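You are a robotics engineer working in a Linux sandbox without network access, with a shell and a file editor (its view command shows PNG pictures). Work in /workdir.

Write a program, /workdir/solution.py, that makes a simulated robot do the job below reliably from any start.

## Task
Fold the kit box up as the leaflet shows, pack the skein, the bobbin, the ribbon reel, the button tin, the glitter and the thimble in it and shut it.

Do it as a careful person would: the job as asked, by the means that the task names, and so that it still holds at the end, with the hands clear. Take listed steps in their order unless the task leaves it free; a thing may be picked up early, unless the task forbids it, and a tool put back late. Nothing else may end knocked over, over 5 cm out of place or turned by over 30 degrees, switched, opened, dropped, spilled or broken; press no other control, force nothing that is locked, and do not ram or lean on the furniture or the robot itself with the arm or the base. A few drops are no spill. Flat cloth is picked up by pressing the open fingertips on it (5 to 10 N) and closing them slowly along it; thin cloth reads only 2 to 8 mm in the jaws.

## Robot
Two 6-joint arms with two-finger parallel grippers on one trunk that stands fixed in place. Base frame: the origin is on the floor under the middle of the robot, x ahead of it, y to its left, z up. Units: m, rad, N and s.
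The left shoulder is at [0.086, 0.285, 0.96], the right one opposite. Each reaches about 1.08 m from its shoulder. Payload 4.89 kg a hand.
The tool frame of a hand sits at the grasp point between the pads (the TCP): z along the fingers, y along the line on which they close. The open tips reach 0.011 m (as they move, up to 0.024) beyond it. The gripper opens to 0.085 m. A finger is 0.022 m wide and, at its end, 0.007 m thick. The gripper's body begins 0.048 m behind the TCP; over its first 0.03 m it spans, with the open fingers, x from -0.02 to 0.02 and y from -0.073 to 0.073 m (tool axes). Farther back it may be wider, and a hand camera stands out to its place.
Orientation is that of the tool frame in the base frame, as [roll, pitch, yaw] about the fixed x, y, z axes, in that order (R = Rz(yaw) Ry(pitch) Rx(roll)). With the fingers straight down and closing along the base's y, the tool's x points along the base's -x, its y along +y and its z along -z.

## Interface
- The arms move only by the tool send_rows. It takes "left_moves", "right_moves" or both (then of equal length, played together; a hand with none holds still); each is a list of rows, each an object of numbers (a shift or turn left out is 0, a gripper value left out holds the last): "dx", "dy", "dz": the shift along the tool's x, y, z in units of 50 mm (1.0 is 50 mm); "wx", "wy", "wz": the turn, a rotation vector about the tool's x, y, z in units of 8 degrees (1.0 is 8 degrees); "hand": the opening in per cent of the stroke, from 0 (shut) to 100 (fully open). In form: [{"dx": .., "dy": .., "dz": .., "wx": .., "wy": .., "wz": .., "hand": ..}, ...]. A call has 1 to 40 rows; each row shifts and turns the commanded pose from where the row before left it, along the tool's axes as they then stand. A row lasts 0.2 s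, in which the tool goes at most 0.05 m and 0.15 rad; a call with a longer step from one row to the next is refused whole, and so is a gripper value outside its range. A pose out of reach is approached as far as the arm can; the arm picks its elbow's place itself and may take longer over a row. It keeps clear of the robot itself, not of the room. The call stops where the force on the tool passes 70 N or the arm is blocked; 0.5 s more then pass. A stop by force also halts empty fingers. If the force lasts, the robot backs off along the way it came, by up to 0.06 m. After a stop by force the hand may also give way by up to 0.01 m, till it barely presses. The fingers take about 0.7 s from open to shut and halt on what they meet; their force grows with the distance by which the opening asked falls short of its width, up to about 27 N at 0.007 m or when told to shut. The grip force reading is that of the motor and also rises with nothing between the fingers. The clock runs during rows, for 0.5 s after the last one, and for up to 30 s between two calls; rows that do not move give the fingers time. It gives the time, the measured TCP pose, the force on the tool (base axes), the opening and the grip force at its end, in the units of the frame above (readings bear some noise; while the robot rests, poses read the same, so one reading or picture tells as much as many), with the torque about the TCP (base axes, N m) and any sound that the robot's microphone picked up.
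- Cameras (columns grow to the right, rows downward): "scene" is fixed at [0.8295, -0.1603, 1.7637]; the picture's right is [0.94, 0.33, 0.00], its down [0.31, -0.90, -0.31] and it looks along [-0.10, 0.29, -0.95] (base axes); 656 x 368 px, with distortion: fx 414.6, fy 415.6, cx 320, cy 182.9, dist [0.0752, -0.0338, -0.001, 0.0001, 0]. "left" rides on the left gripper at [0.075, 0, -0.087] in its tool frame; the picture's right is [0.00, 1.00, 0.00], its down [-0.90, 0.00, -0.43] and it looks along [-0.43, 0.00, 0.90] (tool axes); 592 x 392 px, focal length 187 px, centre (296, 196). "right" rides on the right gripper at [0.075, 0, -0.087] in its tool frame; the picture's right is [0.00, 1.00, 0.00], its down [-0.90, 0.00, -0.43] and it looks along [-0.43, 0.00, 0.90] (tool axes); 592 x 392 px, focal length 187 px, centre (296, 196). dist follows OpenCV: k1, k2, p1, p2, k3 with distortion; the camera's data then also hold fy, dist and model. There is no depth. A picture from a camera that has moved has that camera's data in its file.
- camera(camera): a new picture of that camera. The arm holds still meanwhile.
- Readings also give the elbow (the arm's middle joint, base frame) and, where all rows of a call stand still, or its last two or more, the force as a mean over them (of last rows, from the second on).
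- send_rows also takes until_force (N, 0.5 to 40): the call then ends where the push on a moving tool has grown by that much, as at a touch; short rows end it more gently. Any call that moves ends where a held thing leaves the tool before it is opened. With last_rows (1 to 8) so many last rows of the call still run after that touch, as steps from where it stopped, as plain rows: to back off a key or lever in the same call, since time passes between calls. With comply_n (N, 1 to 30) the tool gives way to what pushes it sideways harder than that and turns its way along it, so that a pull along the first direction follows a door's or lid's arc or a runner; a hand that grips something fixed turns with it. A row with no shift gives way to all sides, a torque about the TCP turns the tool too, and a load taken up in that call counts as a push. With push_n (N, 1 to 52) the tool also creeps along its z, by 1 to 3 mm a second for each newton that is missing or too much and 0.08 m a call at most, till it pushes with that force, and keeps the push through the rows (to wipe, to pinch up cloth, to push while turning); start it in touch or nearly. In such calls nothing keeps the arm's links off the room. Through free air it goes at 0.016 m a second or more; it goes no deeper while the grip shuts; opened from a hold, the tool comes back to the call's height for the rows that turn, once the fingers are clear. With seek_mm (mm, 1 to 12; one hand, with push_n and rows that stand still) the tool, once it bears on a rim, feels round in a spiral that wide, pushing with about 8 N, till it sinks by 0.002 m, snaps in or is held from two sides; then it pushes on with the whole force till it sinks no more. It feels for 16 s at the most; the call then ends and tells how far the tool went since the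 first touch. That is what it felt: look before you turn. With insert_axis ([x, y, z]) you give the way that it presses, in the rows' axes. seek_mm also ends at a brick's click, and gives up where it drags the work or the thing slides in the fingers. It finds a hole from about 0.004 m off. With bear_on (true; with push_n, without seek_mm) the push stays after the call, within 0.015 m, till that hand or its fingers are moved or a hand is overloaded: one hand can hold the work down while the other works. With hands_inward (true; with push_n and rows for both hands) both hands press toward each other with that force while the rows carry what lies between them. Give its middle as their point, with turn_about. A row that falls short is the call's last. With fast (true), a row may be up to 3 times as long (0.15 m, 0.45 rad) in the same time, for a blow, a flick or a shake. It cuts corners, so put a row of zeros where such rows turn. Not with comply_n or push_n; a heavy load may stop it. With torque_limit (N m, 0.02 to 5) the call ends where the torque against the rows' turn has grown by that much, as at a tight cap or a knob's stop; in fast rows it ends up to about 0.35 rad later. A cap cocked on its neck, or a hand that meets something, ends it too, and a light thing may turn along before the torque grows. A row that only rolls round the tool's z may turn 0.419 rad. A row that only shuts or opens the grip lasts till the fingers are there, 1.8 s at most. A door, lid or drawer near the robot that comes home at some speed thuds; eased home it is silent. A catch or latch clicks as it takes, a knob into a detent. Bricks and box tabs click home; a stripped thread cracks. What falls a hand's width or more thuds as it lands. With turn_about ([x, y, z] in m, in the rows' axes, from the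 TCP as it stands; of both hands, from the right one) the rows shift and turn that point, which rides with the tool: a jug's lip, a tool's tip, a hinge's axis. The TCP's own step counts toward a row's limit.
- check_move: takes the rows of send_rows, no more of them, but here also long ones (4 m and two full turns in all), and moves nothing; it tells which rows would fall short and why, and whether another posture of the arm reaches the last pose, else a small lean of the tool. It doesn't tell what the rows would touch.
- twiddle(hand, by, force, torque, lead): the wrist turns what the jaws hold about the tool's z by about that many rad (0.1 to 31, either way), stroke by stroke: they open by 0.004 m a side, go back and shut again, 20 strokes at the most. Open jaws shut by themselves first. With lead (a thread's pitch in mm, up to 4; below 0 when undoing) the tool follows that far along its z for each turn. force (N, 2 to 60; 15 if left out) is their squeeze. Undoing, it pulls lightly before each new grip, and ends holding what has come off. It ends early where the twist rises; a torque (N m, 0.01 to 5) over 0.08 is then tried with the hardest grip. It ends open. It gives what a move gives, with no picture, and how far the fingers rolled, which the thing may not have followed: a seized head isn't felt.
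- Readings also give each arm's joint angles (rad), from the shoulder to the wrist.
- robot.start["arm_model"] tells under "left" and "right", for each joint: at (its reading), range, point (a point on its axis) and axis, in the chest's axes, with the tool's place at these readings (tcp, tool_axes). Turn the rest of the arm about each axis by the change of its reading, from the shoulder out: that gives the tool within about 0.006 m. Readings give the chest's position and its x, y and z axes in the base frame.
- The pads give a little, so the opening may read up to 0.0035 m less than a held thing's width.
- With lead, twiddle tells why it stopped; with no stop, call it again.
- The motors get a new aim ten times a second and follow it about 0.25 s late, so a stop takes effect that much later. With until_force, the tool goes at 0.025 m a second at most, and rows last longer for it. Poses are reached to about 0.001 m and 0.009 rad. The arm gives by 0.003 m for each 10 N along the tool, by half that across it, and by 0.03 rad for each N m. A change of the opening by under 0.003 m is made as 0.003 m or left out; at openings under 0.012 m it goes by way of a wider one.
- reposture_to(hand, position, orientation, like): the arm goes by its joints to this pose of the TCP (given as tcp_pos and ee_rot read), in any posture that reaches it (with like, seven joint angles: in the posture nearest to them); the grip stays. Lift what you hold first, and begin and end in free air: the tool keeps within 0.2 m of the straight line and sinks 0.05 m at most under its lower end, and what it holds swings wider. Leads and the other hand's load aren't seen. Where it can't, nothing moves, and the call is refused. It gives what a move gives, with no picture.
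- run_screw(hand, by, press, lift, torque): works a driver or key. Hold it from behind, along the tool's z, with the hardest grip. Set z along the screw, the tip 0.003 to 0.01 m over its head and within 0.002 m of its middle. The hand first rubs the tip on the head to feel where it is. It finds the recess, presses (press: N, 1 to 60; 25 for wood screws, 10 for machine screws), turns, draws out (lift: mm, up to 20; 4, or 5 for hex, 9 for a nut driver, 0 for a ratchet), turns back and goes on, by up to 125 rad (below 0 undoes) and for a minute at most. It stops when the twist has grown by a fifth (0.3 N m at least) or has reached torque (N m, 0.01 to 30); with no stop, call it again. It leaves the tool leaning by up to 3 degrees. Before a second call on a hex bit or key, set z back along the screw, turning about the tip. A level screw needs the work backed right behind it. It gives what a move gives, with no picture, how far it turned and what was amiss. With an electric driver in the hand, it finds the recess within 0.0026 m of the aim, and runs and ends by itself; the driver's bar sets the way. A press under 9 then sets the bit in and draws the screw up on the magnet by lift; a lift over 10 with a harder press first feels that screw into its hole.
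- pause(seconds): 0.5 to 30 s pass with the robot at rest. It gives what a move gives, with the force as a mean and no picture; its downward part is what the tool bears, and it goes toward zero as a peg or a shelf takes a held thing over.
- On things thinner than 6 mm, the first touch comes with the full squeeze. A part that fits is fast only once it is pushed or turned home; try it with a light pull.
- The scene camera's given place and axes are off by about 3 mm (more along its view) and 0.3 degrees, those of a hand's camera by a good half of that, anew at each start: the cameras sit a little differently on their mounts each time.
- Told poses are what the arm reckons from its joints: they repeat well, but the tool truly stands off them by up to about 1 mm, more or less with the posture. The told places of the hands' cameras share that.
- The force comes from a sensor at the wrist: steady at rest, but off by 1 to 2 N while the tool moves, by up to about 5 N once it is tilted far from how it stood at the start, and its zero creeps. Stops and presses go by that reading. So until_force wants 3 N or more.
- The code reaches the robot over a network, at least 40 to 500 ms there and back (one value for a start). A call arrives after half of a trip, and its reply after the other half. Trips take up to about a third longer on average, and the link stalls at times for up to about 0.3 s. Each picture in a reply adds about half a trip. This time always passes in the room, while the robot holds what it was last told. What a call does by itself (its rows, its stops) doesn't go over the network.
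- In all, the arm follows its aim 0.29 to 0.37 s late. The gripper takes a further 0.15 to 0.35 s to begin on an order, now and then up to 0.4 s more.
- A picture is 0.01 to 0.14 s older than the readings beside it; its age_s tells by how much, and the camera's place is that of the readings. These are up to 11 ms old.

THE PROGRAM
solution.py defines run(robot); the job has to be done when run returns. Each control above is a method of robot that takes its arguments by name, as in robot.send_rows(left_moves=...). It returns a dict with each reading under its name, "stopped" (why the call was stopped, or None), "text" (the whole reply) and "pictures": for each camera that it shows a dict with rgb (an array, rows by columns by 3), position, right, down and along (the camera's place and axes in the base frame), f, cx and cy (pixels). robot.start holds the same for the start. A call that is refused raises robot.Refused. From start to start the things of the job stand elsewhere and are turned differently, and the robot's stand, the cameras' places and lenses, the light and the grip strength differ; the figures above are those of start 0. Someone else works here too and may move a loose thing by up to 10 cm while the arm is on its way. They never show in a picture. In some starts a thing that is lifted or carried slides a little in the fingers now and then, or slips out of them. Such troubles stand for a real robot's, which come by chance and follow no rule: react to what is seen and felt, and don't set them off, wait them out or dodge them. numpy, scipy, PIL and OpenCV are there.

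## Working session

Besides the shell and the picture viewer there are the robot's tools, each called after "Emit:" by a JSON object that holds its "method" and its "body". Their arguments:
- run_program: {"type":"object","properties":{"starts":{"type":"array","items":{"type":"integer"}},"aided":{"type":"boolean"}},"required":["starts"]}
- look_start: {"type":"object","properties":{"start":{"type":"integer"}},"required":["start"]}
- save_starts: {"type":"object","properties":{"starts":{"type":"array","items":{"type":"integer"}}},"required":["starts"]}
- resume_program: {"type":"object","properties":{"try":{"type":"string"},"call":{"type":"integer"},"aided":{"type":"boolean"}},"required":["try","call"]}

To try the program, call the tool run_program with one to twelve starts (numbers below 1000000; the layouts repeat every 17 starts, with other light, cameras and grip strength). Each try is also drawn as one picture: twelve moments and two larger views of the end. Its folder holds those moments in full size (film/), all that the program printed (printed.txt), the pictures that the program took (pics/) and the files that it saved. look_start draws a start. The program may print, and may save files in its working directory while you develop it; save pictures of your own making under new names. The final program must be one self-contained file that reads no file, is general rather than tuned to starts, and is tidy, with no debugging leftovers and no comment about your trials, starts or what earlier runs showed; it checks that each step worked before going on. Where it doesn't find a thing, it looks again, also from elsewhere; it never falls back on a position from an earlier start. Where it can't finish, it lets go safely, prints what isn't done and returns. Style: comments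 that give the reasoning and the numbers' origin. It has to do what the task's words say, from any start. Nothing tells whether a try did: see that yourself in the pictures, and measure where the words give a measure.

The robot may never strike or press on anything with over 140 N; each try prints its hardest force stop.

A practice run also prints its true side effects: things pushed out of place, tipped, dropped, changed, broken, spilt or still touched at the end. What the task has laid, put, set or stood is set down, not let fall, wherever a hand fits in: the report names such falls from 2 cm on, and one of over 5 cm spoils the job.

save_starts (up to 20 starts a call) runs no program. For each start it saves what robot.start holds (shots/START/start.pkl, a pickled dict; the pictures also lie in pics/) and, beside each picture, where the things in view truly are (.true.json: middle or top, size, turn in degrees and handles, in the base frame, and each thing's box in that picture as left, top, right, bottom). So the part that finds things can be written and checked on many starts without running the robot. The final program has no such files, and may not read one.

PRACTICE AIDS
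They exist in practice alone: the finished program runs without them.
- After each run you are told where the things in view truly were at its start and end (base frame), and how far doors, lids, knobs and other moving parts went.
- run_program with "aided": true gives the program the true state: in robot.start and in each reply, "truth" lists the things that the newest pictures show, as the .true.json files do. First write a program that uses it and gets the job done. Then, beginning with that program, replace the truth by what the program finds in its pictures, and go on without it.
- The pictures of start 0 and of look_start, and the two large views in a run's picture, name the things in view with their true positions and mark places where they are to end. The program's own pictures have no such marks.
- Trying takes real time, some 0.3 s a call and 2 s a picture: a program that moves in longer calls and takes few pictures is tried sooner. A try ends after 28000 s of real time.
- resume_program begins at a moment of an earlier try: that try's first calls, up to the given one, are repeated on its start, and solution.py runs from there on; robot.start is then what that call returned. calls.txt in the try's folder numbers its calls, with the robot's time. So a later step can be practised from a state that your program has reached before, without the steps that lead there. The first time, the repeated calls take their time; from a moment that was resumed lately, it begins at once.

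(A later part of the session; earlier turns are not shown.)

```bash
cd /workdir; wc -l src/*.py; cat src/a_head.py src/b_box.py
```

```text
  141 src/a_head.py
  102 src/b_box.py
  116 src/c_arm.py
  342 src/d_hands.py
  288 src/e_see.py
   78 src/f_room.py
   22 src/g_things.py
  146 src/h_plan.py
   77 src/i_look.py
  191 src/j_fold.py
  154 src/k_steps.py
   68 src/l_shut.py
   63 src/m_job.py
 1788 total
"""Fold a flat card kit box, pack six craft things in it and shut it.

The job, in the leaflet's order: sides, ears, front wall rolled over into its slots, lid wings
and tuck flap, back wall, the six things, lid.  One hand pins the card while the other bends it.

Every step is written once, as a script of tool poses.  The script is first rehearsed on a model
of the arms and the room, for each way of sharing it between the hands; the best way is played,
and a picture then tells whether the step took.

Lengths are in mm, angles in degrees and forces in N.  Poses are 4 x 4 matrices in the robot's
base frame.  The box has its own frame: the origin is on the table under the middle of its floor,
u runs to the front wall, v to the left of u and z up.
"""
import copy
import itertools
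import math

import cv2
import numpy as np
from scipy.spatial.transform import Rotation

LEFT, RIGHT = 'left', 'right'
OTHER = {LEFT: RIGHT, RIGHT: LEFT}


class Trouble(Exception):
    """A step did not go as it should; the text says how."""


class NoWay(Trouble):
    """The arms cannot make a move, or not without hitting something."""


# ---------------------------------------------------------------------------------------------
# Geometry
# ---------------------------------------------------------------------------------------------

def vec(*values):
    return np.array(values, float)


UP = vec(0, 0, 1)


def sin(degrees):
    return math.sin(math.radians(degrees))


def cos(degrees):
    return math.cos(math.radians(degrees))


def wrap(degrees):
    return (degrees + 180) % 360 - 180


def heading(degrees):
    return vec(cos(degrees), sin(degrees), 0)


def azimuth(direction):
    return math.degrees(math.atan2(direction[1], direction[0]))


def norm(vectors):
    return np.linalg.norm(vectors, axis=-1)


def dot(a, b):
    return (a * b).sum(-1)


def turn(axis, degrees):
    """Rotation about a unit axis (Rodrigues' formula)."""
    x, y, z = axis
    k = np.array([[0, -z, y], [z, 0, -x], [-y, x, 0]])
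    return np.eye(3) + sin(degrees) * k + (1 - cos(degrees)) * k @ k


def frame(origin, axes=np.eye(3)):
    pose = np.eye(4)
    pose[:3, :3], pose[:3, 3] = axes, origin
    return pose


def level(origin, yaw):
    return frame(origin, turn(UP, yaw))


def invert(pose):
    return frame(-pose[:3, 3] @ pose[:3, :3], pose[:3, :3].T)


def carry(pose, points):
    """Points given in a pose's own frame, as seen from outside it."""
    return np.asarray(points, float) @ pose[:3, :3].T + pose[:3, 3]


def shifted(pose, shift):
    return frame(pose[:3, 3] + shift, pose[:3, :3])


def apart(a, b):
    """Distance and angle between two poses."""
    cosine = (np.trace(a[:3, :3].T @ b[:3, :3]) - 1) / 2
    return norm(a[:3, 3] - b[:3, 3]), math.degrees(math.acos(np.clip(cosine, -1, 1)))


def between(a, b, count):
    """`count` poses in even steps from a (left out) to b."""
    share = np.arange(1, count + 1)[:, None] / count
    twist = Rotation.from_matrix(a[:3, :3].T @ b[:3, :3]).as_rotvec()
    poses = np.tile(np.eye(4), (count, 1, 1))
    poses[:, :3, :3] = a[:3, :3] @ Rotation.from_rotvec(share * twist).as_matrix()
    poses[:, :3, 3] = a[:3, 3] + share * (b[:3, 3] - a[:3, 3])
    return poses


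def span(first, last, step):
    """Even steps of at most `step` from first to last, both included."""
    return np.linspace(first, last, max(1, math.ceil(abs(last - first) / step)) + 1)


def tool(camera, lean_to=0, lean=0):
    """Tool axes: fingers down, the camera toward one azimuth, the wrist leaning toward another."""
    x = heading(camera)
    return turn(heading(lean_to + 90), lean) @ np.column_stack([x, np.cross(-UP, x), -UP])


class Solid:
    """A block with half sizes `half`, grown sideways by `radius` (so also a standing cylinder)."""

    def __init__(self, pose, half, radius=0):
        self.inverse, self.half, self.radius = invert(pose), vec(*half), radius

    def distance(self, points):
        out = np.maximum(np.abs(carry(self.inverse, points)) - self.half, 0)
        side = np.maximum(np.hypot(out[..., 0], out[..., 1]) - self.radius, 0)
        return np.hypot(side, out[..., 2])


# ---------------------------------------------------------------------------------------------
# The box
# ---------------------------------------------------------------------------------------------

# The blank's sizes, measured on pictures of it lying flat.
CARD = 3.0                  # thickness; the creases hinge at half of it
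HALF_U, HALF_V = 86.5, 91.5  # the floor, from its middle to the creases
WALL = 51.5                 # front and back wall, crease to crease
SIDE = 50.7                 # side wall, crease to free edge
INNER = 47.5                # inner front wall, crease to free edge
LID = 163.0                 # lid, crease to crease
FLAP = 42.5                 # tuck flap and lid wings, crease to free edge


def both_halves(half):
    return half + [(u, -v) for u, v in reversed(half)]


def blank_panels():
    """For each panel: its parent, a point of its crease, the way away from it, its outline."""
    panels = {'floor': (None, (0, 0), (0, 0), both_halves([(-86.5, 91.5), (86.5, 91.5)]))}
    for s, hand in ((-1, RIGHT), (1, LEFT)):
        side = [(-83, 91.5), (83, 91.5), (83, 142.2), (-83, 142.2)]
        panels[f'{hand} side'] = ('floor', (0, s * 91.5), (0, s), [(u, s * v) for u, v in side])
        ear = [(83, 94), (142, 94), (142, 130), (123, 140), (83, 140)]
        for e, end in ((1, 'front'), (-1, 'back')):
            panels[f'{hand} {end} ear'] = (f'{hand} side', (e * 83, s * 117), (e, 0),
                                           [(e * u, s * v) for u, v in ear])
    inner = [(144.5, 88), (192, 85), (192, 66), (195, 66), (195, 34), (192, 34)]
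    panels.update({
        'front wall': ('floor', (86.5, 0), (1, 0), both_halves([(86.5, 91), (138, 91)])),
        'wall top': ('front wall', (138, 0), (1, 0), both_halves([(138, 88), (144.5, 88)])),
        'inner wall': ('wall top', (144.5, 0), (1, 0), both_halves(inner)),
        'back wall': ('floor', (-86.5, 0), (-1, 0), both_halves([(-138, 91), (-86.5, 91)])),
        'lid': ('back wall', (-138, 0), (-1, 0), both_halves([(-301, 87), (-138, 87)])),
        'flap': ('lid', (-301, 0), (-1, 0), both_halves([(-343.5, 70), (-301, 82)])),
    })
    wing = [(-293, 87), (-145, 87), (-150, 101), (-160, 114), (-174, 124), (-190, 129.5),
            (-277, 129.5)]
    for s, hand in ((-1, RIGHT), (1, LEFT)):
        panels[f'{hand} wing'] = ('lid', (-235, s * 87), (0, s), [(u, s * v) for u, v in wing])
    return {name: (parent, vec(*crease, CARD / 2), vec(*out, 0), np.array(outline, float))
            for name, (parent, crease, out, outline) in panels.items()}


PANELS = blank_panels()


class Box:
    """Where the box is and how far each crease is bent (0 flat, 90 square)."""

    def __init__(self, origin, yaw):
        self.origin, self.yaw = vec(*origin), yaw
        self.angle = dict.fromkeys(PANELS, 0.0)

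    def bent(self, angles):
        box = Box(self.origin, self.yaw)
        box.angle = {**self.angle, **angles}
        return box

    def moved(self, pose):
        return Box(pose[:3, 3], azimuth(pose[:3, 0])).bent(self.angle)

    @property
    def frame(self):
        return level(self.origin, self.yaw)

    def panel_frames(self):
        """For each panel, the pose that takes its place in the flat blank to where it is now."""
        frames = {}
        for name, (parent, crease, out, _) in PANELS.items():
            axes = turn((out[1], -out[0], 0), self.angle[name])
            fold = frame(crease - axes @ crease, axes)
            frames[name] = frames[parent] @ fold if parent else self.frame
        return frames

    def corners(self):
        return {name: carry(pose, np.insert(PANELS[name][3], 2, CARD / 2, axis=1))
                for name, pose in self.panel_frames().items()}

    def solids(self):
        """The panels that stand up from the table, as obstacles."""
        solids = []
        for name, pose in self.panel_frames().items():
            if pose[2, 2] < cos(4) or pose[2, 3] > self.origin[2] + CARD:
                low, high = PANELS[name][3].min(0), PANELS[name][3].max(0)
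                middle = frame(vec(*(low + high) / 2, CARD / 2))
                solids.append(Solid(pose @ middle, (*(high - low) / 2, CARD / 2)))
        return solids

    def pose(self, point, axes, spot=None):
        """The tool pose that puts a spot of the hand (the shut tips) at a point of this frame."""
        return self.frame @ frame(point - axes @ (TIP if spot is None else spot), axes)


def swung(crease, out, radius, angle, above=0, up=UP):
    """The point of a panel bent by `angle` that lies `radius` from its crease and `above` its
    middle plane (positive on the inner face)."""
    along, normal = out * cos(angle) + up * sin(angle), up * cos(angle) - out * sin(angle)
    return crease + radius * along + above * normal
```

```bash
cd /workdir; cat src/c_arm.py src/d_hands.py
```

```text
# ---------------------------------------------------------------------------------------------
# The arms: inverse kinematics, and a body of spheres to keep them off things
# ---------------------------------------------------------------------------------------------

# From the arm_model that the robot gives; the left arm is the right one's mirror image.
SHOULDER = vec(60, -420, 960)
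UPPER_ARM, FOREARM, WRIST_LINK, WRIST_OFFSET, WRIST_TO_TCP = 425, 392, 100, 134, 242
JOINT_LOW = vec(-2.967, -1.658, 0.035, -1.152, -2.967, -3.054)
JOINT_HIGH = vec(2.967, 1.955, 2.862, 4.765, 2.967, 3.054)
# Kept free at the joint stops (rad); most at the elbow, which gets slow and soft near straight.
JOINT_SPARE = vec(0.1, 0.1, 0.15, 0.1, 0.1, 0.1)

STROKE = 85                 # the jaws' full opening
TIP = vec(0, 0, 24)         # the shut tips' end, in the tool frame
PAD_X, PAD_Y = 11, 7.5      # half the shut tips' width and thickness


def reach(opening):
    """How far the tips stand beyond the TCP: they swing on links 57.5 long."""
    return 24 - 57.2 + np.sqrt(57.5 ** 2 - (opening / 2 - 5.5) ** 2)


class Posture:
    """The joint angles and link places of an arm, elbow up, for a row of tool poses."""

    def __init__(self, side, poses):
        self.poses = poses = np.reshape(poses, (-1, 4, 4))
        self.mirror = mirror = vec(1, -1 if side == LEFT else 1, 1)
        x, z = poses[:, :3, 0] * mirror, poses[:, :3, 2] * mirror
        centre = poses[:, :3, 3] * mirror - WRIST_TO_TCP * z - SHOULDER
        spread = np.maximum(norm(centre[:, :2]), WRIST_OFFSET)
        pan = np.arctan2(centre[:, 1], centre[:, 0]) - np.arcsin(WRIST_OFFSET / spread)
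        ahead = np.column_stack([np.cos(pan), np.sin(pan), 0 * pan])
        self.across = np.column_stack([-ahead[:, 1], ahead[:, 0], 0 * pan])
        link = np.cross(z, self.across)
        sine = np.maximum(norm(link), 1e-6)
        self.link = link = link / sine[:, None]
        self.wrist = centre - WRIST_LINK * link - WRIST_OFFSET * self.across
        far, high = dot(self.wrist, ahead), self.wrist[:, 2]
        cosine = (far ** 2 + high ** 2 - UPPER_ARM ** 2 - FOREARM ** 2) / (2 * UPPER_ARM * FOREARM)
        bend = np.arccos(np.clip(cosine, -1, 1))
        lift = np.arctan2(far, high) - np.arctan2(FOREARM * np.sin(bend),
                                                  UPPER_ARM + FOREARM * np.cos(bend))
        self.elbow = UPPER_ARM * (ahead * np.sin(lift)[:, None] + UP * np.cos(lift)[:, None])
        self.joints = np.column_stack([
            pan, lift, bend, lift + bend + np.arctan2(link[:, 2], dot(link, ahead)),
            np.arctan2(sine, dot(z, self.across)),
            np.arctan2(dot(np.cross(x, link), z), -dot(link, x))])
        room = np.minimum(self.joints - JOINT_LOW, JOINT_HIGH - self.joints)
        self.spare = (room / JOINT_SPARE).min(1)    # 1 or more where all joints have their spare

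    def smooth(self):
        """False where the last joint would have to pass its stop from one pose to the next."""
        return np.abs(np.diff(self.joints[:, 5])).max(initial=0) < math.pi

    def rolled_to(self, roll):
        """The same poses, turned about the fingers till the last joint reads `roll`."""
        by = (roll - self.joints[:, 5]) * self.mirror[1]
        poses = self.poses.copy()
        poses[:, :3, :3] = poses[:, :3, :3] @ Rotation.from_rotvec(by[:, None] * UP).as_matrix()
        return poses

    def spheres(self, opening):
        """Centres (pose, sphere, 3) of the spheres of the hand and then of the links."""
        hand = hand_spheres(np.broadcast_to(opening, len(self.poses)))
        hand = hand @ self.poses[:, :3, :3].transpose(0, 2, 1) + self.poses[:, None, :3, 3]
        parts = np.stack([self.elbow, self.wrist, self.across, self.link], axis=1)
        links = (LINK_SPHERES[:, :4] @ parts + SHOULDER) * self.mirror
        return np.concatenate([hand, links], axis=1)


def finger_spheres():
    """Spheres of both fingers, from the gripper's outline: x, y, z and radius when shut, and the
    share of the tips' motion that each one follows."""
    rows = [(5.5, 3, 18, 6.5, 1), (5.5, 3, 7, 6.5, 1), (5.5, 3.5, -6, 7.5, 1),   # pad
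            (4, 12, -23, 12, 1),                                                 # its carrier
            (6, 31, -38, 13, 0.75), (6, 48, -56, 14, 0.35), (0, 46, -74, 18, 0.2),  # outer link
            (10, 12, -40, 11, 0.5)]                                              # inner link
    return np.array([(x * i, y * j, z, r, share) for x, y, z, r, share in rows
                     for i in ((1, -1) if x else (1,)) for j in (1, -1)], float)


FINGER_SPHERES = finger_spheres()
# Palm, body and wrist along the tool's z, then the camera and its bracket.
BODY_SPHERES = np.array([(0, -20, -70, 24), (0, 20, -70, 24), (0, 0, -102, 42), (0, 0, -135, 42),
                         (0, 0, -170, 43), (0, 0, -205, 43), (0, 0, -255, 45),
                         (50, 0, -112, 24), (80, -8, -102, 24), (80, 8, -102, 24)], float)
# Shares of (elbow, wrist, across, wrist link) that lead from the shoulder to each centre, and
# its radius: shoulder, upper arm, elbow, forearm, and the two wrist housings.
LINK_SPHERES = np.array(
    [(0, 0, 0, 0, 75), (0, 0, 150, 0, 68)]
    + [(s, 0, 138, 0, 55) for s in (0.2, 0.4, 0.6, 0.8)]
    + [(1, 0, across, 0, 64) for across in (20, 85, 150)]
    + [(1 - s, s, 7, 0, 45) for s in np.linspace(0.15, 0.88, 7)]
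    + [(0, 1, across, 0, 45) for across in (-10, 40, 85)]
    + [(0, 1, 134, along, 45) for along in (-10, 45, 105)], float)
RADII = np.concatenate([FINGER_SPHERES[:, 3], BODY_SPHERES[:, 3], LINK_SPHERES[:, 4]])
PADS = 16                                           # the first so many spheres: pads and carriers
HAND = len(FINGER_SPHERES) + len(BODY_SPHERES)      # the first so many: the whole hand


def hand_spheres(openings):
    """Centres of the hand's spheres in the tool frame, for each opening."""
    fingers = np.tile(FINGER_SPHERES[:, :3], (len(openings), 1, 1))
    follows = FINGER_SPHERES[:, 4]
    fingers[..., 1] += np.sign(FINGER_SPHERES[:, 1]) * follows * openings[:, None] / 2
    fingers[..., 2] += follows * (reach(openings)[:, None] - TIP[2])
    return np.concatenate([fingers, np.tile(BODY_SPHERES[:, :3], (len(openings), 1, 1))], axis=1)


def sphere_gaps(a, a_radii, b, b_radii):
    """Gaps (pose, sphere of a, sphere of b) between two sets of spheres."""
    squares = dot(a, a)[..., None] + dot(b, b)[..., None, :] - 2 * a @ np.swapaxes(b, -1, -2)
    return np.sqrt(np.maximum(squares, 0)) - a_radii[:, None] - b_radii


# ---------------------------------------------------------------------------------------------
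# The room and the moves in it
# ---------------------------------------------------------------------------------------------

TABLE_SIZE = vec(900, 700)
LEAFLET_SIZE, LEAFLET_LEAN = vec(420, 297), 28      # an A3 board, leaning back on a strut
PLATE = Solid(frame(vec(0, 0, 750)), (150, 520, 50))  # what the arms stand on


class Room:
    """What is known to stand where."""

    def __init__(self):
        self.top = 740.0        # a usual table height; pictures and then a touch correct it
        self.table = None       # frame at its near right corner, x along its right edge
        self.leaflet = None     # frame at the middle of its foot, x along the foot
        self.box = None
        self.things = {}

    def board(self):
        """The leaflet's face: x along its foot and y up its slope."""
        return self.leaflet @ frame(vec(0, 0, 0), turn((1, 0, 0), 90 - LEAFLET_LEAN))

    def fixed_solids(self):
        solids = [PLATE]
        if self.table is not None:
            # The table stands in a corner, with walls behind its far and its left edge.
            length, width = TABLE_SIZE
            solids += [Solid(self.table @ frame(vec(length + 520, 0, 0)), (500, 2000, 2000)),
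                       Solid(self.table @ frame(vec(0, width + 520, 0)), (2000, 500, 2000))]
        if self.leaflet is None:
            # Till the leaflet is found, it might stand anywhere.
            return solids + [Solid(frame(vec(1200, 0, self.top)), (950, 2000, 270))]
        # Grown by 6, as its place is known less well than that of the box.
        width, height = LEAFLET_SIZE / 2
        return solids + [
            Solid(self.board() @ frame(vec(0, height, -3)), (width + 6, height + 6, 8)),
            Solid(self.leaflet @ frame(vec(0, 160, 125)), (width + 6, 45, 130))]

    def gap(self, spheres, touch=False, shapes=None):
        """The least gap between an arm and the room, for each pose.

        With `touch` the pads may meet the table and the box, and a gap to these counts fourfold:
        a hand at work on them is always near.  `shapes` are the states of the box to keep clear
        of, if not the present one.
        """
        near = spheres[..., 2] - self.top
        for box in [self.box] if shapes is None else shapes:
            for solid in box.solids() if box else ():
                near = np.minimum(near, solid.distance(spheres))
        gaps = near - RADII
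        if touch:
            gaps[:, :PADS] = np.inf
            gaps *= 4
        for solid in self.fixed_solids():
            gaps = np.minimum(gaps, solid.distance(spheres) - RADII)
        gaps = gaps.min(1)
        for thing in self.things.values():
            gaps = np.minimum(gaps, (thing.solid().distance(spheres[:, :HAND]) - RADII[:HAND]).min(1))
        return gaps


def gap_between(one, other, hands=True):
    """The least gap between two arms; without `hands`, hand against hand is left out.  The links'
    housings are cylinders, whose rims stand some 15 out of the spheres."""
    gaps = sphere_gaps(one, RADII, other, RADII) - 15
    gaps[..., :HAND, :HAND] += 15 if hands else np.inf
    return gaps.min((-1, -2))


def own_gap(spheres):
    """The least gap between a hand and its own arm, from the shoulder to the forearm."""
    arm = slice(HAND, -6)
    return sphere_gaps(spheres[:, :HAND], RADII[:HAND], spheres[:, arm], RADII[arm]).min((1, 2))


class Hands:
    """Both hands in a rehearsal: moves are only checked, and the least gap is kept.

    A track is a list of poses, or of (pose, opening) where the jaws are to move as well.
    """

    live = False
    ROW_TURN = 8        # just under the 0.15 rad that a row may turn
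    CHECK_STEP = 15     # poses are checked this far apart; less than a finger is wide

    def __init__(self, room, pose, opening):
        self.room, self.pose, self.opening = room, dict(pose), dict(opening)
        self.least, self.spare, self.swept, self.first = np.inf, np.inf, [], {}

    def spheres(self, side):
        return Posture(side, self.pose[side]).spheres(self.opening[side])

    def steps(self, tracks, step):
        """Cut tracks into steps of equal number: {side: (poses, openings)}."""
        out = {side: ([self.pose[side]], [self.opening[side]]) for side in tracks}
        for ways in zip(*tracks.values()):
            ways = [way if isinstance(way, tuple) else (way, out[side][1][-1])
                    for side, way in zip(tracks, ways)]
            sizes = [apart(out[side][0][-1], pose) for side, (pose, _) in zip(tracks, ways)]
            count = max(math.ceil(max(far / step, angle / self.ROW_TURN, 1) - 1e-6)
                        for far, angle in sizes)
            for side, (pose, opening) in zip(tracks, ways):
                out[side][0].extend(between(out[side][0][-1], pose, count))
                out[side][1].extend([opening] * count)
        return {side: (np.array(poses), np.array(openings, float))
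                for side, (poses, openings) in out.items()}

    def move(self, tracks, step=30, touch=False, shapes=None, close=False, **options):
        """Move along tracks by `step` a row.  `touch` and `shapes` are as in Room.gap; `close`
        marks work where the hands are nearer to each other than their spheres can tell."""
        bodies = {}
        for side, (poses, openings) in self.steps(tracks, self.CHECK_STEP).items():
            posture = Posture(side, poses)
            self.spare = min(self.spare, posture.spare.min())
            if self.spare < 1 or not posture.smooth():
                raise NoWay(f'out of the {side} arm\'s reach')
            bodies[side] = spheres = posture.spheres(openings)
            self.least = min(self.least, self.room.gap(spheres, touch, shapes).min(),
                             own_gap(spheres).min())
            self.pose[side], self.opening[side] = poses[-1], openings[-1]
            self.swept.append(spheres)
        if len(self.pose) == 2:
            left, right = (bodies[s] if s in bodies else self.spheres(s) for s in (LEFT, RIGHT))
            self.least = min(self.least, gap_between(left, right, not close).min())
        if self.least < 0:
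            raise NoWay('something is in the way')

    def go(self, side, *track, **how):
        self.move({side: track}, **how)

    def nudge(self, side, shift, **how):
        self.go(side, shifted(self.pose[side], shift), **how)

    def grip(self, side, opening, **how):
        self.go(side, (self.pose[side], opening), touch=True, **how)

    def travel(self, goals, **how):
        """Bring hands through free air to {side: (pose, opening)}."""
        for side, (pose, opening) in goals.items():
            self.pose[side], self.opening[side] = pose, opening
            self.first.setdefault(side, (pose, opening))
        self.move({side: [goal] for side, goal in goals.items()}, **how)

    def wait(self, seconds):
        """Stand still; nothing to rehearse."""

    def press(self, side, direction, force, within):
        """Go on or back along `direction` till the hand pushes with `force`; nothing to rehearse."""

    def expect_hold(self, side, least, most):
        """Check that the jaws hold something of a width in this range; nothing to rehearse."""

    def route(self, side, goal, opening):
        """Poses that lead through free air to `goal`, or None.

        Place, lean and the last joint's angle are blended, so the hand turns the way round that
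        does not meet that joint's stop.  Tried in turn: straight there; up, over and down; and
        the same by way of a chance point.
        """
        ends = Posture(side, [self.pose[side], goal])
        first, last = ends.poses[:, :3, 3]
        widest, other = max(opening, self.opening[side]), self.spheres(OTHER[side])
        twist = math.degrees(abs(ends.joints[1, 5] - ends.joints[0, 5]))
        twist += math.degrees(math.acos(min(1, ends.poses[0, :3, 2] @ goal[:3, 2])))

        def gaps(posture):
            spheres = posture.spheres(widest)
            return np.min([self.room.gap(spheres), gap_between(spheres, other), own_gap(spheres)], 0)

        def through(knots):
            # The hand turns on the middle legs only, and the way is cut finely enough to check.
            run = np.cumsum([0, *norm(np.diff(knots[1:-1], axis=0)) + 1e-3])
            turned = np.concatenate([[0], run / run[-1], [1]])
            cost = np.maximum(norm(np.diff(knots, axis=0)) / 20, np.diff(turned) * twist / 5)
            cost = np.cumsum([0, *cost + 1e-3])
            at = span(0, cost[-1], 1)
            share = np.interp(at, cost, turned)[:, None]
            z = (1 - share) * ends.poses[0, :3, 2] + share * goal[:3, 2]
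            z /= norm(z)[:, None]
            y = np.cross(z, (1, 0, 0))
            y /= norm(y)[:, None]
            poses = np.tile(np.eye(4), (len(at), 1, 1))
            poses[:, :3, :3] = np.stack([np.cross(y, z), y, z], axis=-1)
            poses[:, :3, 3] = np.column_stack([np.interp(at, cost, k) for k in knots.T])
            return Posture(side, poses).rolled_to(np.interp(share[:, 0], (0, 1), ends.joints[:, 5]))

        chance, at_ends, best = np.random.default_rng(0), gaps(ends), (-6, None)
        for attempt in range(250 if at_ends[1] > -3 else 0):
            rise = (0, 0, 60, 130, 220)[attempt] if attempt < 5 else chance.uniform(0, 300)
            height = max(first[2], last[2]) + rise
            knots = [first, vec(*first[:2], height), vec(*last[:2], height), last]
            if attempt == 0:
                knots = [first, first, last, last]
            elif attempt >= 5:
                knots[1][2], knots[2][2] = chance.uniform((first[2], last[2]), height + 1)
                knots.insert(2, (knots[1] + knots[2]) / 2 + chance.normal(0, (170, 170, 50)))
            posture = Posture(side, through(np.array(knots)))
            if posture.spare.min() < min(1, ends.spare.min()) - 0.2:
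                continue
            # 25 free on the way; near an end that has less, the gap only has to grow.
            places = posture.poses[:, :3, 3]
            need = np.minimum(at_ends[0] + norm(places - first) / 6,
                              at_ends[1] + norm(places - last) / 6).clip(max=25)
            short = (gaps(posture) - need).min()
            if short > best[0]:
                best = short, posture.poses
            if short > -2 or attempt > 60 and best[1] is not None:
                break
        return best[1]


class RealHands(Hands):
    """Both hands of the robot."""

    live = True
    STIFFNESS = 2.8     # N for each mm that the tool is held back from its aim

    def __init__(self, robot, room):
        self.robot, self.reply = robot, robot.start
        super().__init__(room, {side: self.measured(side) for side in OTHER},
                         {side: self.width(side) for side in OTHER})
        self.zero = {side: vec(*self.reply[f'{side}_ft_force']) for side in OTHER}
        self.sounds = ''

    def measured(self, side):
        axes = Rotation.from_euler('xyz', self.reply[f'{side}_ee_rot']).as_matrix()
        return frame(1000 * vec(*self.reply[f'{side}_tcp_pos']), axes)

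    def width(self, side):
        return min(1000 * self.reply[f'{side}_width'], STROKE)

    def force(self, side):
        return vec(*self.reply[f'{side}_ft_force']) - self.zero[side]

    def call(self, control, **arguments):
        try:
            reply = getattr(self.robot, control)(**arguments)
        except self.robot.Refused as refusal:
            raise Trouble(f'the robot refused a call: {refusal}') from None
        self.sounds += ''.join(line for line in reply['text'].splitlines() if 'heard' in line)
        if control != 'camera':     # that one brings no readings
            self.reply = reply
        return reply

    def wait(self, seconds):
        self.call('pause', seconds=seconds)

    def move(self, tracks, step=30, touch=False, shapes=None, close=False, **options):
        steps, rows = self.steps(tracks, step), {}
        for side, (poses, openings) in steps.items():
            posture = Posture(side, poses)
            if posture.spare[1:].min() < min(0.2, posture.spare[0]) or not posture.smooth():
                raise NoWay(f'out of the {side} arm\'s reach')
            rows[side] = []
            for i in range(1, len(poses)):
                change = invert(poses[i - 1]) @ poses[i]
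                twist = Rotation.from_matrix(change[:3, :3]).as_rotvec(degrees=True)
                row = dict(zip(('dx', 'dy', 'dz', 'wx', 'wy', 'wz'),
                               [*(change[:3, 3] / 50).tolist(), *(twist / 8).tolist()]))
                if openings[i] != openings[i - 1]:
                    row['hand'] = float(np.clip(100 * openings[i] / STROKE, 0, 100))
                rows[side].append(row)
        count = len(poses) - 1
        for first in range(0, count, 40):
            last = min(first + 40, count)
            self.call('send_rows', **{f'{side}_moves': rows[side][first:last] for side in rows},
                      **options)
            for side, (poses, openings) in steps.items():
                self.pose[side], self.opening[side] = poses[last], openings[last]
            if self.reply['stopped']:
                # After a stop the robot aims at where it stands.
                self.pose.update({side: self.measured(side) for side in steps})
                if 'until_force' in options:
                    return
                raise Trouble(f'a move was stopped: {self.reply["stopped"]}')

    def press(self, side, direction, force, within):
        for _ in range(3):
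            missing = force + self.force(side) @ direction
            if abs(missing) < 0.15 * force or within <= 0:
                break
            further = np.clip(missing / self.STIFFNESS, -6, min(within, 6))
            self.nudge(side, further * direction, step=4)
            within -= further
        if -self.force(side) @ direction < 0.4 * force:
            raise Trouble(f'the {side} hand met nothing where it was to push')

    def expect_hold(self, side, least, most):
        if not least <= self.width(side) <= most:
            raise Trouble(f'the {side} jaws read {self.width(side):.0f} mm, not {least} to {most}')

    def travel(self, goals, **how):
        # One hand after the other; if each is in the other's way, both first go home.
        for order in itertools.permutations(goals):
            trial, routes = Hands(self.room, self.pose, self.opening), {}
            for side in order:
                routes[side] = trial.route(side, *goals[side])
                if routes[side] is None:
                    break
                trial.pose[side], trial.opening[side] = goals[side]
            else:
                for side in order:
                    self.follow(side, routes[side], goals[side][1])
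                return
        homes = {side: (self.home(side), self.opening[side]) for side in goals}
        if all(apart(self.pose[side], homes[side][0])[0] < 5 for side in goals):
            raise NoWay('no free way for the arms')
        self.travel(homes)
        self.travel(goals)

    def home(self, side):
        """High in front of the arm's own shoulder, above all that stands on the table."""
        y = SHOULDER[1] if side == RIGHT else -SHOULDER[1]
        return frame(vec(420, y, self.room.top + 360), tool(180))

    def follow(self, side, poses, opening):
        """Play a finely cut route in rows of nearly full length, and check where it ended."""
        cost = np.cumsum([0] + [max(far / 44, angle / (self.ROW_TURN - 0.7)) + 1e-6 for far, angle
                                in map(apart, poses[:-1], poses[1:])])
        track = []
        for at in span(0, cost[-1], 1)[1:-1]:
            i = np.searchsorted(cost, at) - 1
            fine = between(poses[i], poses[i + 1], 20)
            track.append(fine[min(19, int(20 * (at - cost[i]) / (cost[i + 1] - cost[i])))])
        if cost[-1] > 0.01 or opening != self.opening[side]:
            # The last row stands still, so that the arm has settled for a picture.
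            self.go(side, *[(pose, opening) for pose in track + [poses[-1]] * 2], step=49)
        for patience in (True, False):
            far, angle = apart(self.measured(side), self.pose[side])
            if far < 1 and angle < 0.6:
                break
            if patience:
                self.wait(0.5)
            else:
                self.pose[side] = self.measured(side)
                if far > 15 or angle > 6:
                    raise Trouble(f'the {side} arm did not get where it was sent')
                self.go(side, poses[-1], poses[-1])
        self.zero[side] = vec(*self.reply[f'{side}_ft_force'])
```

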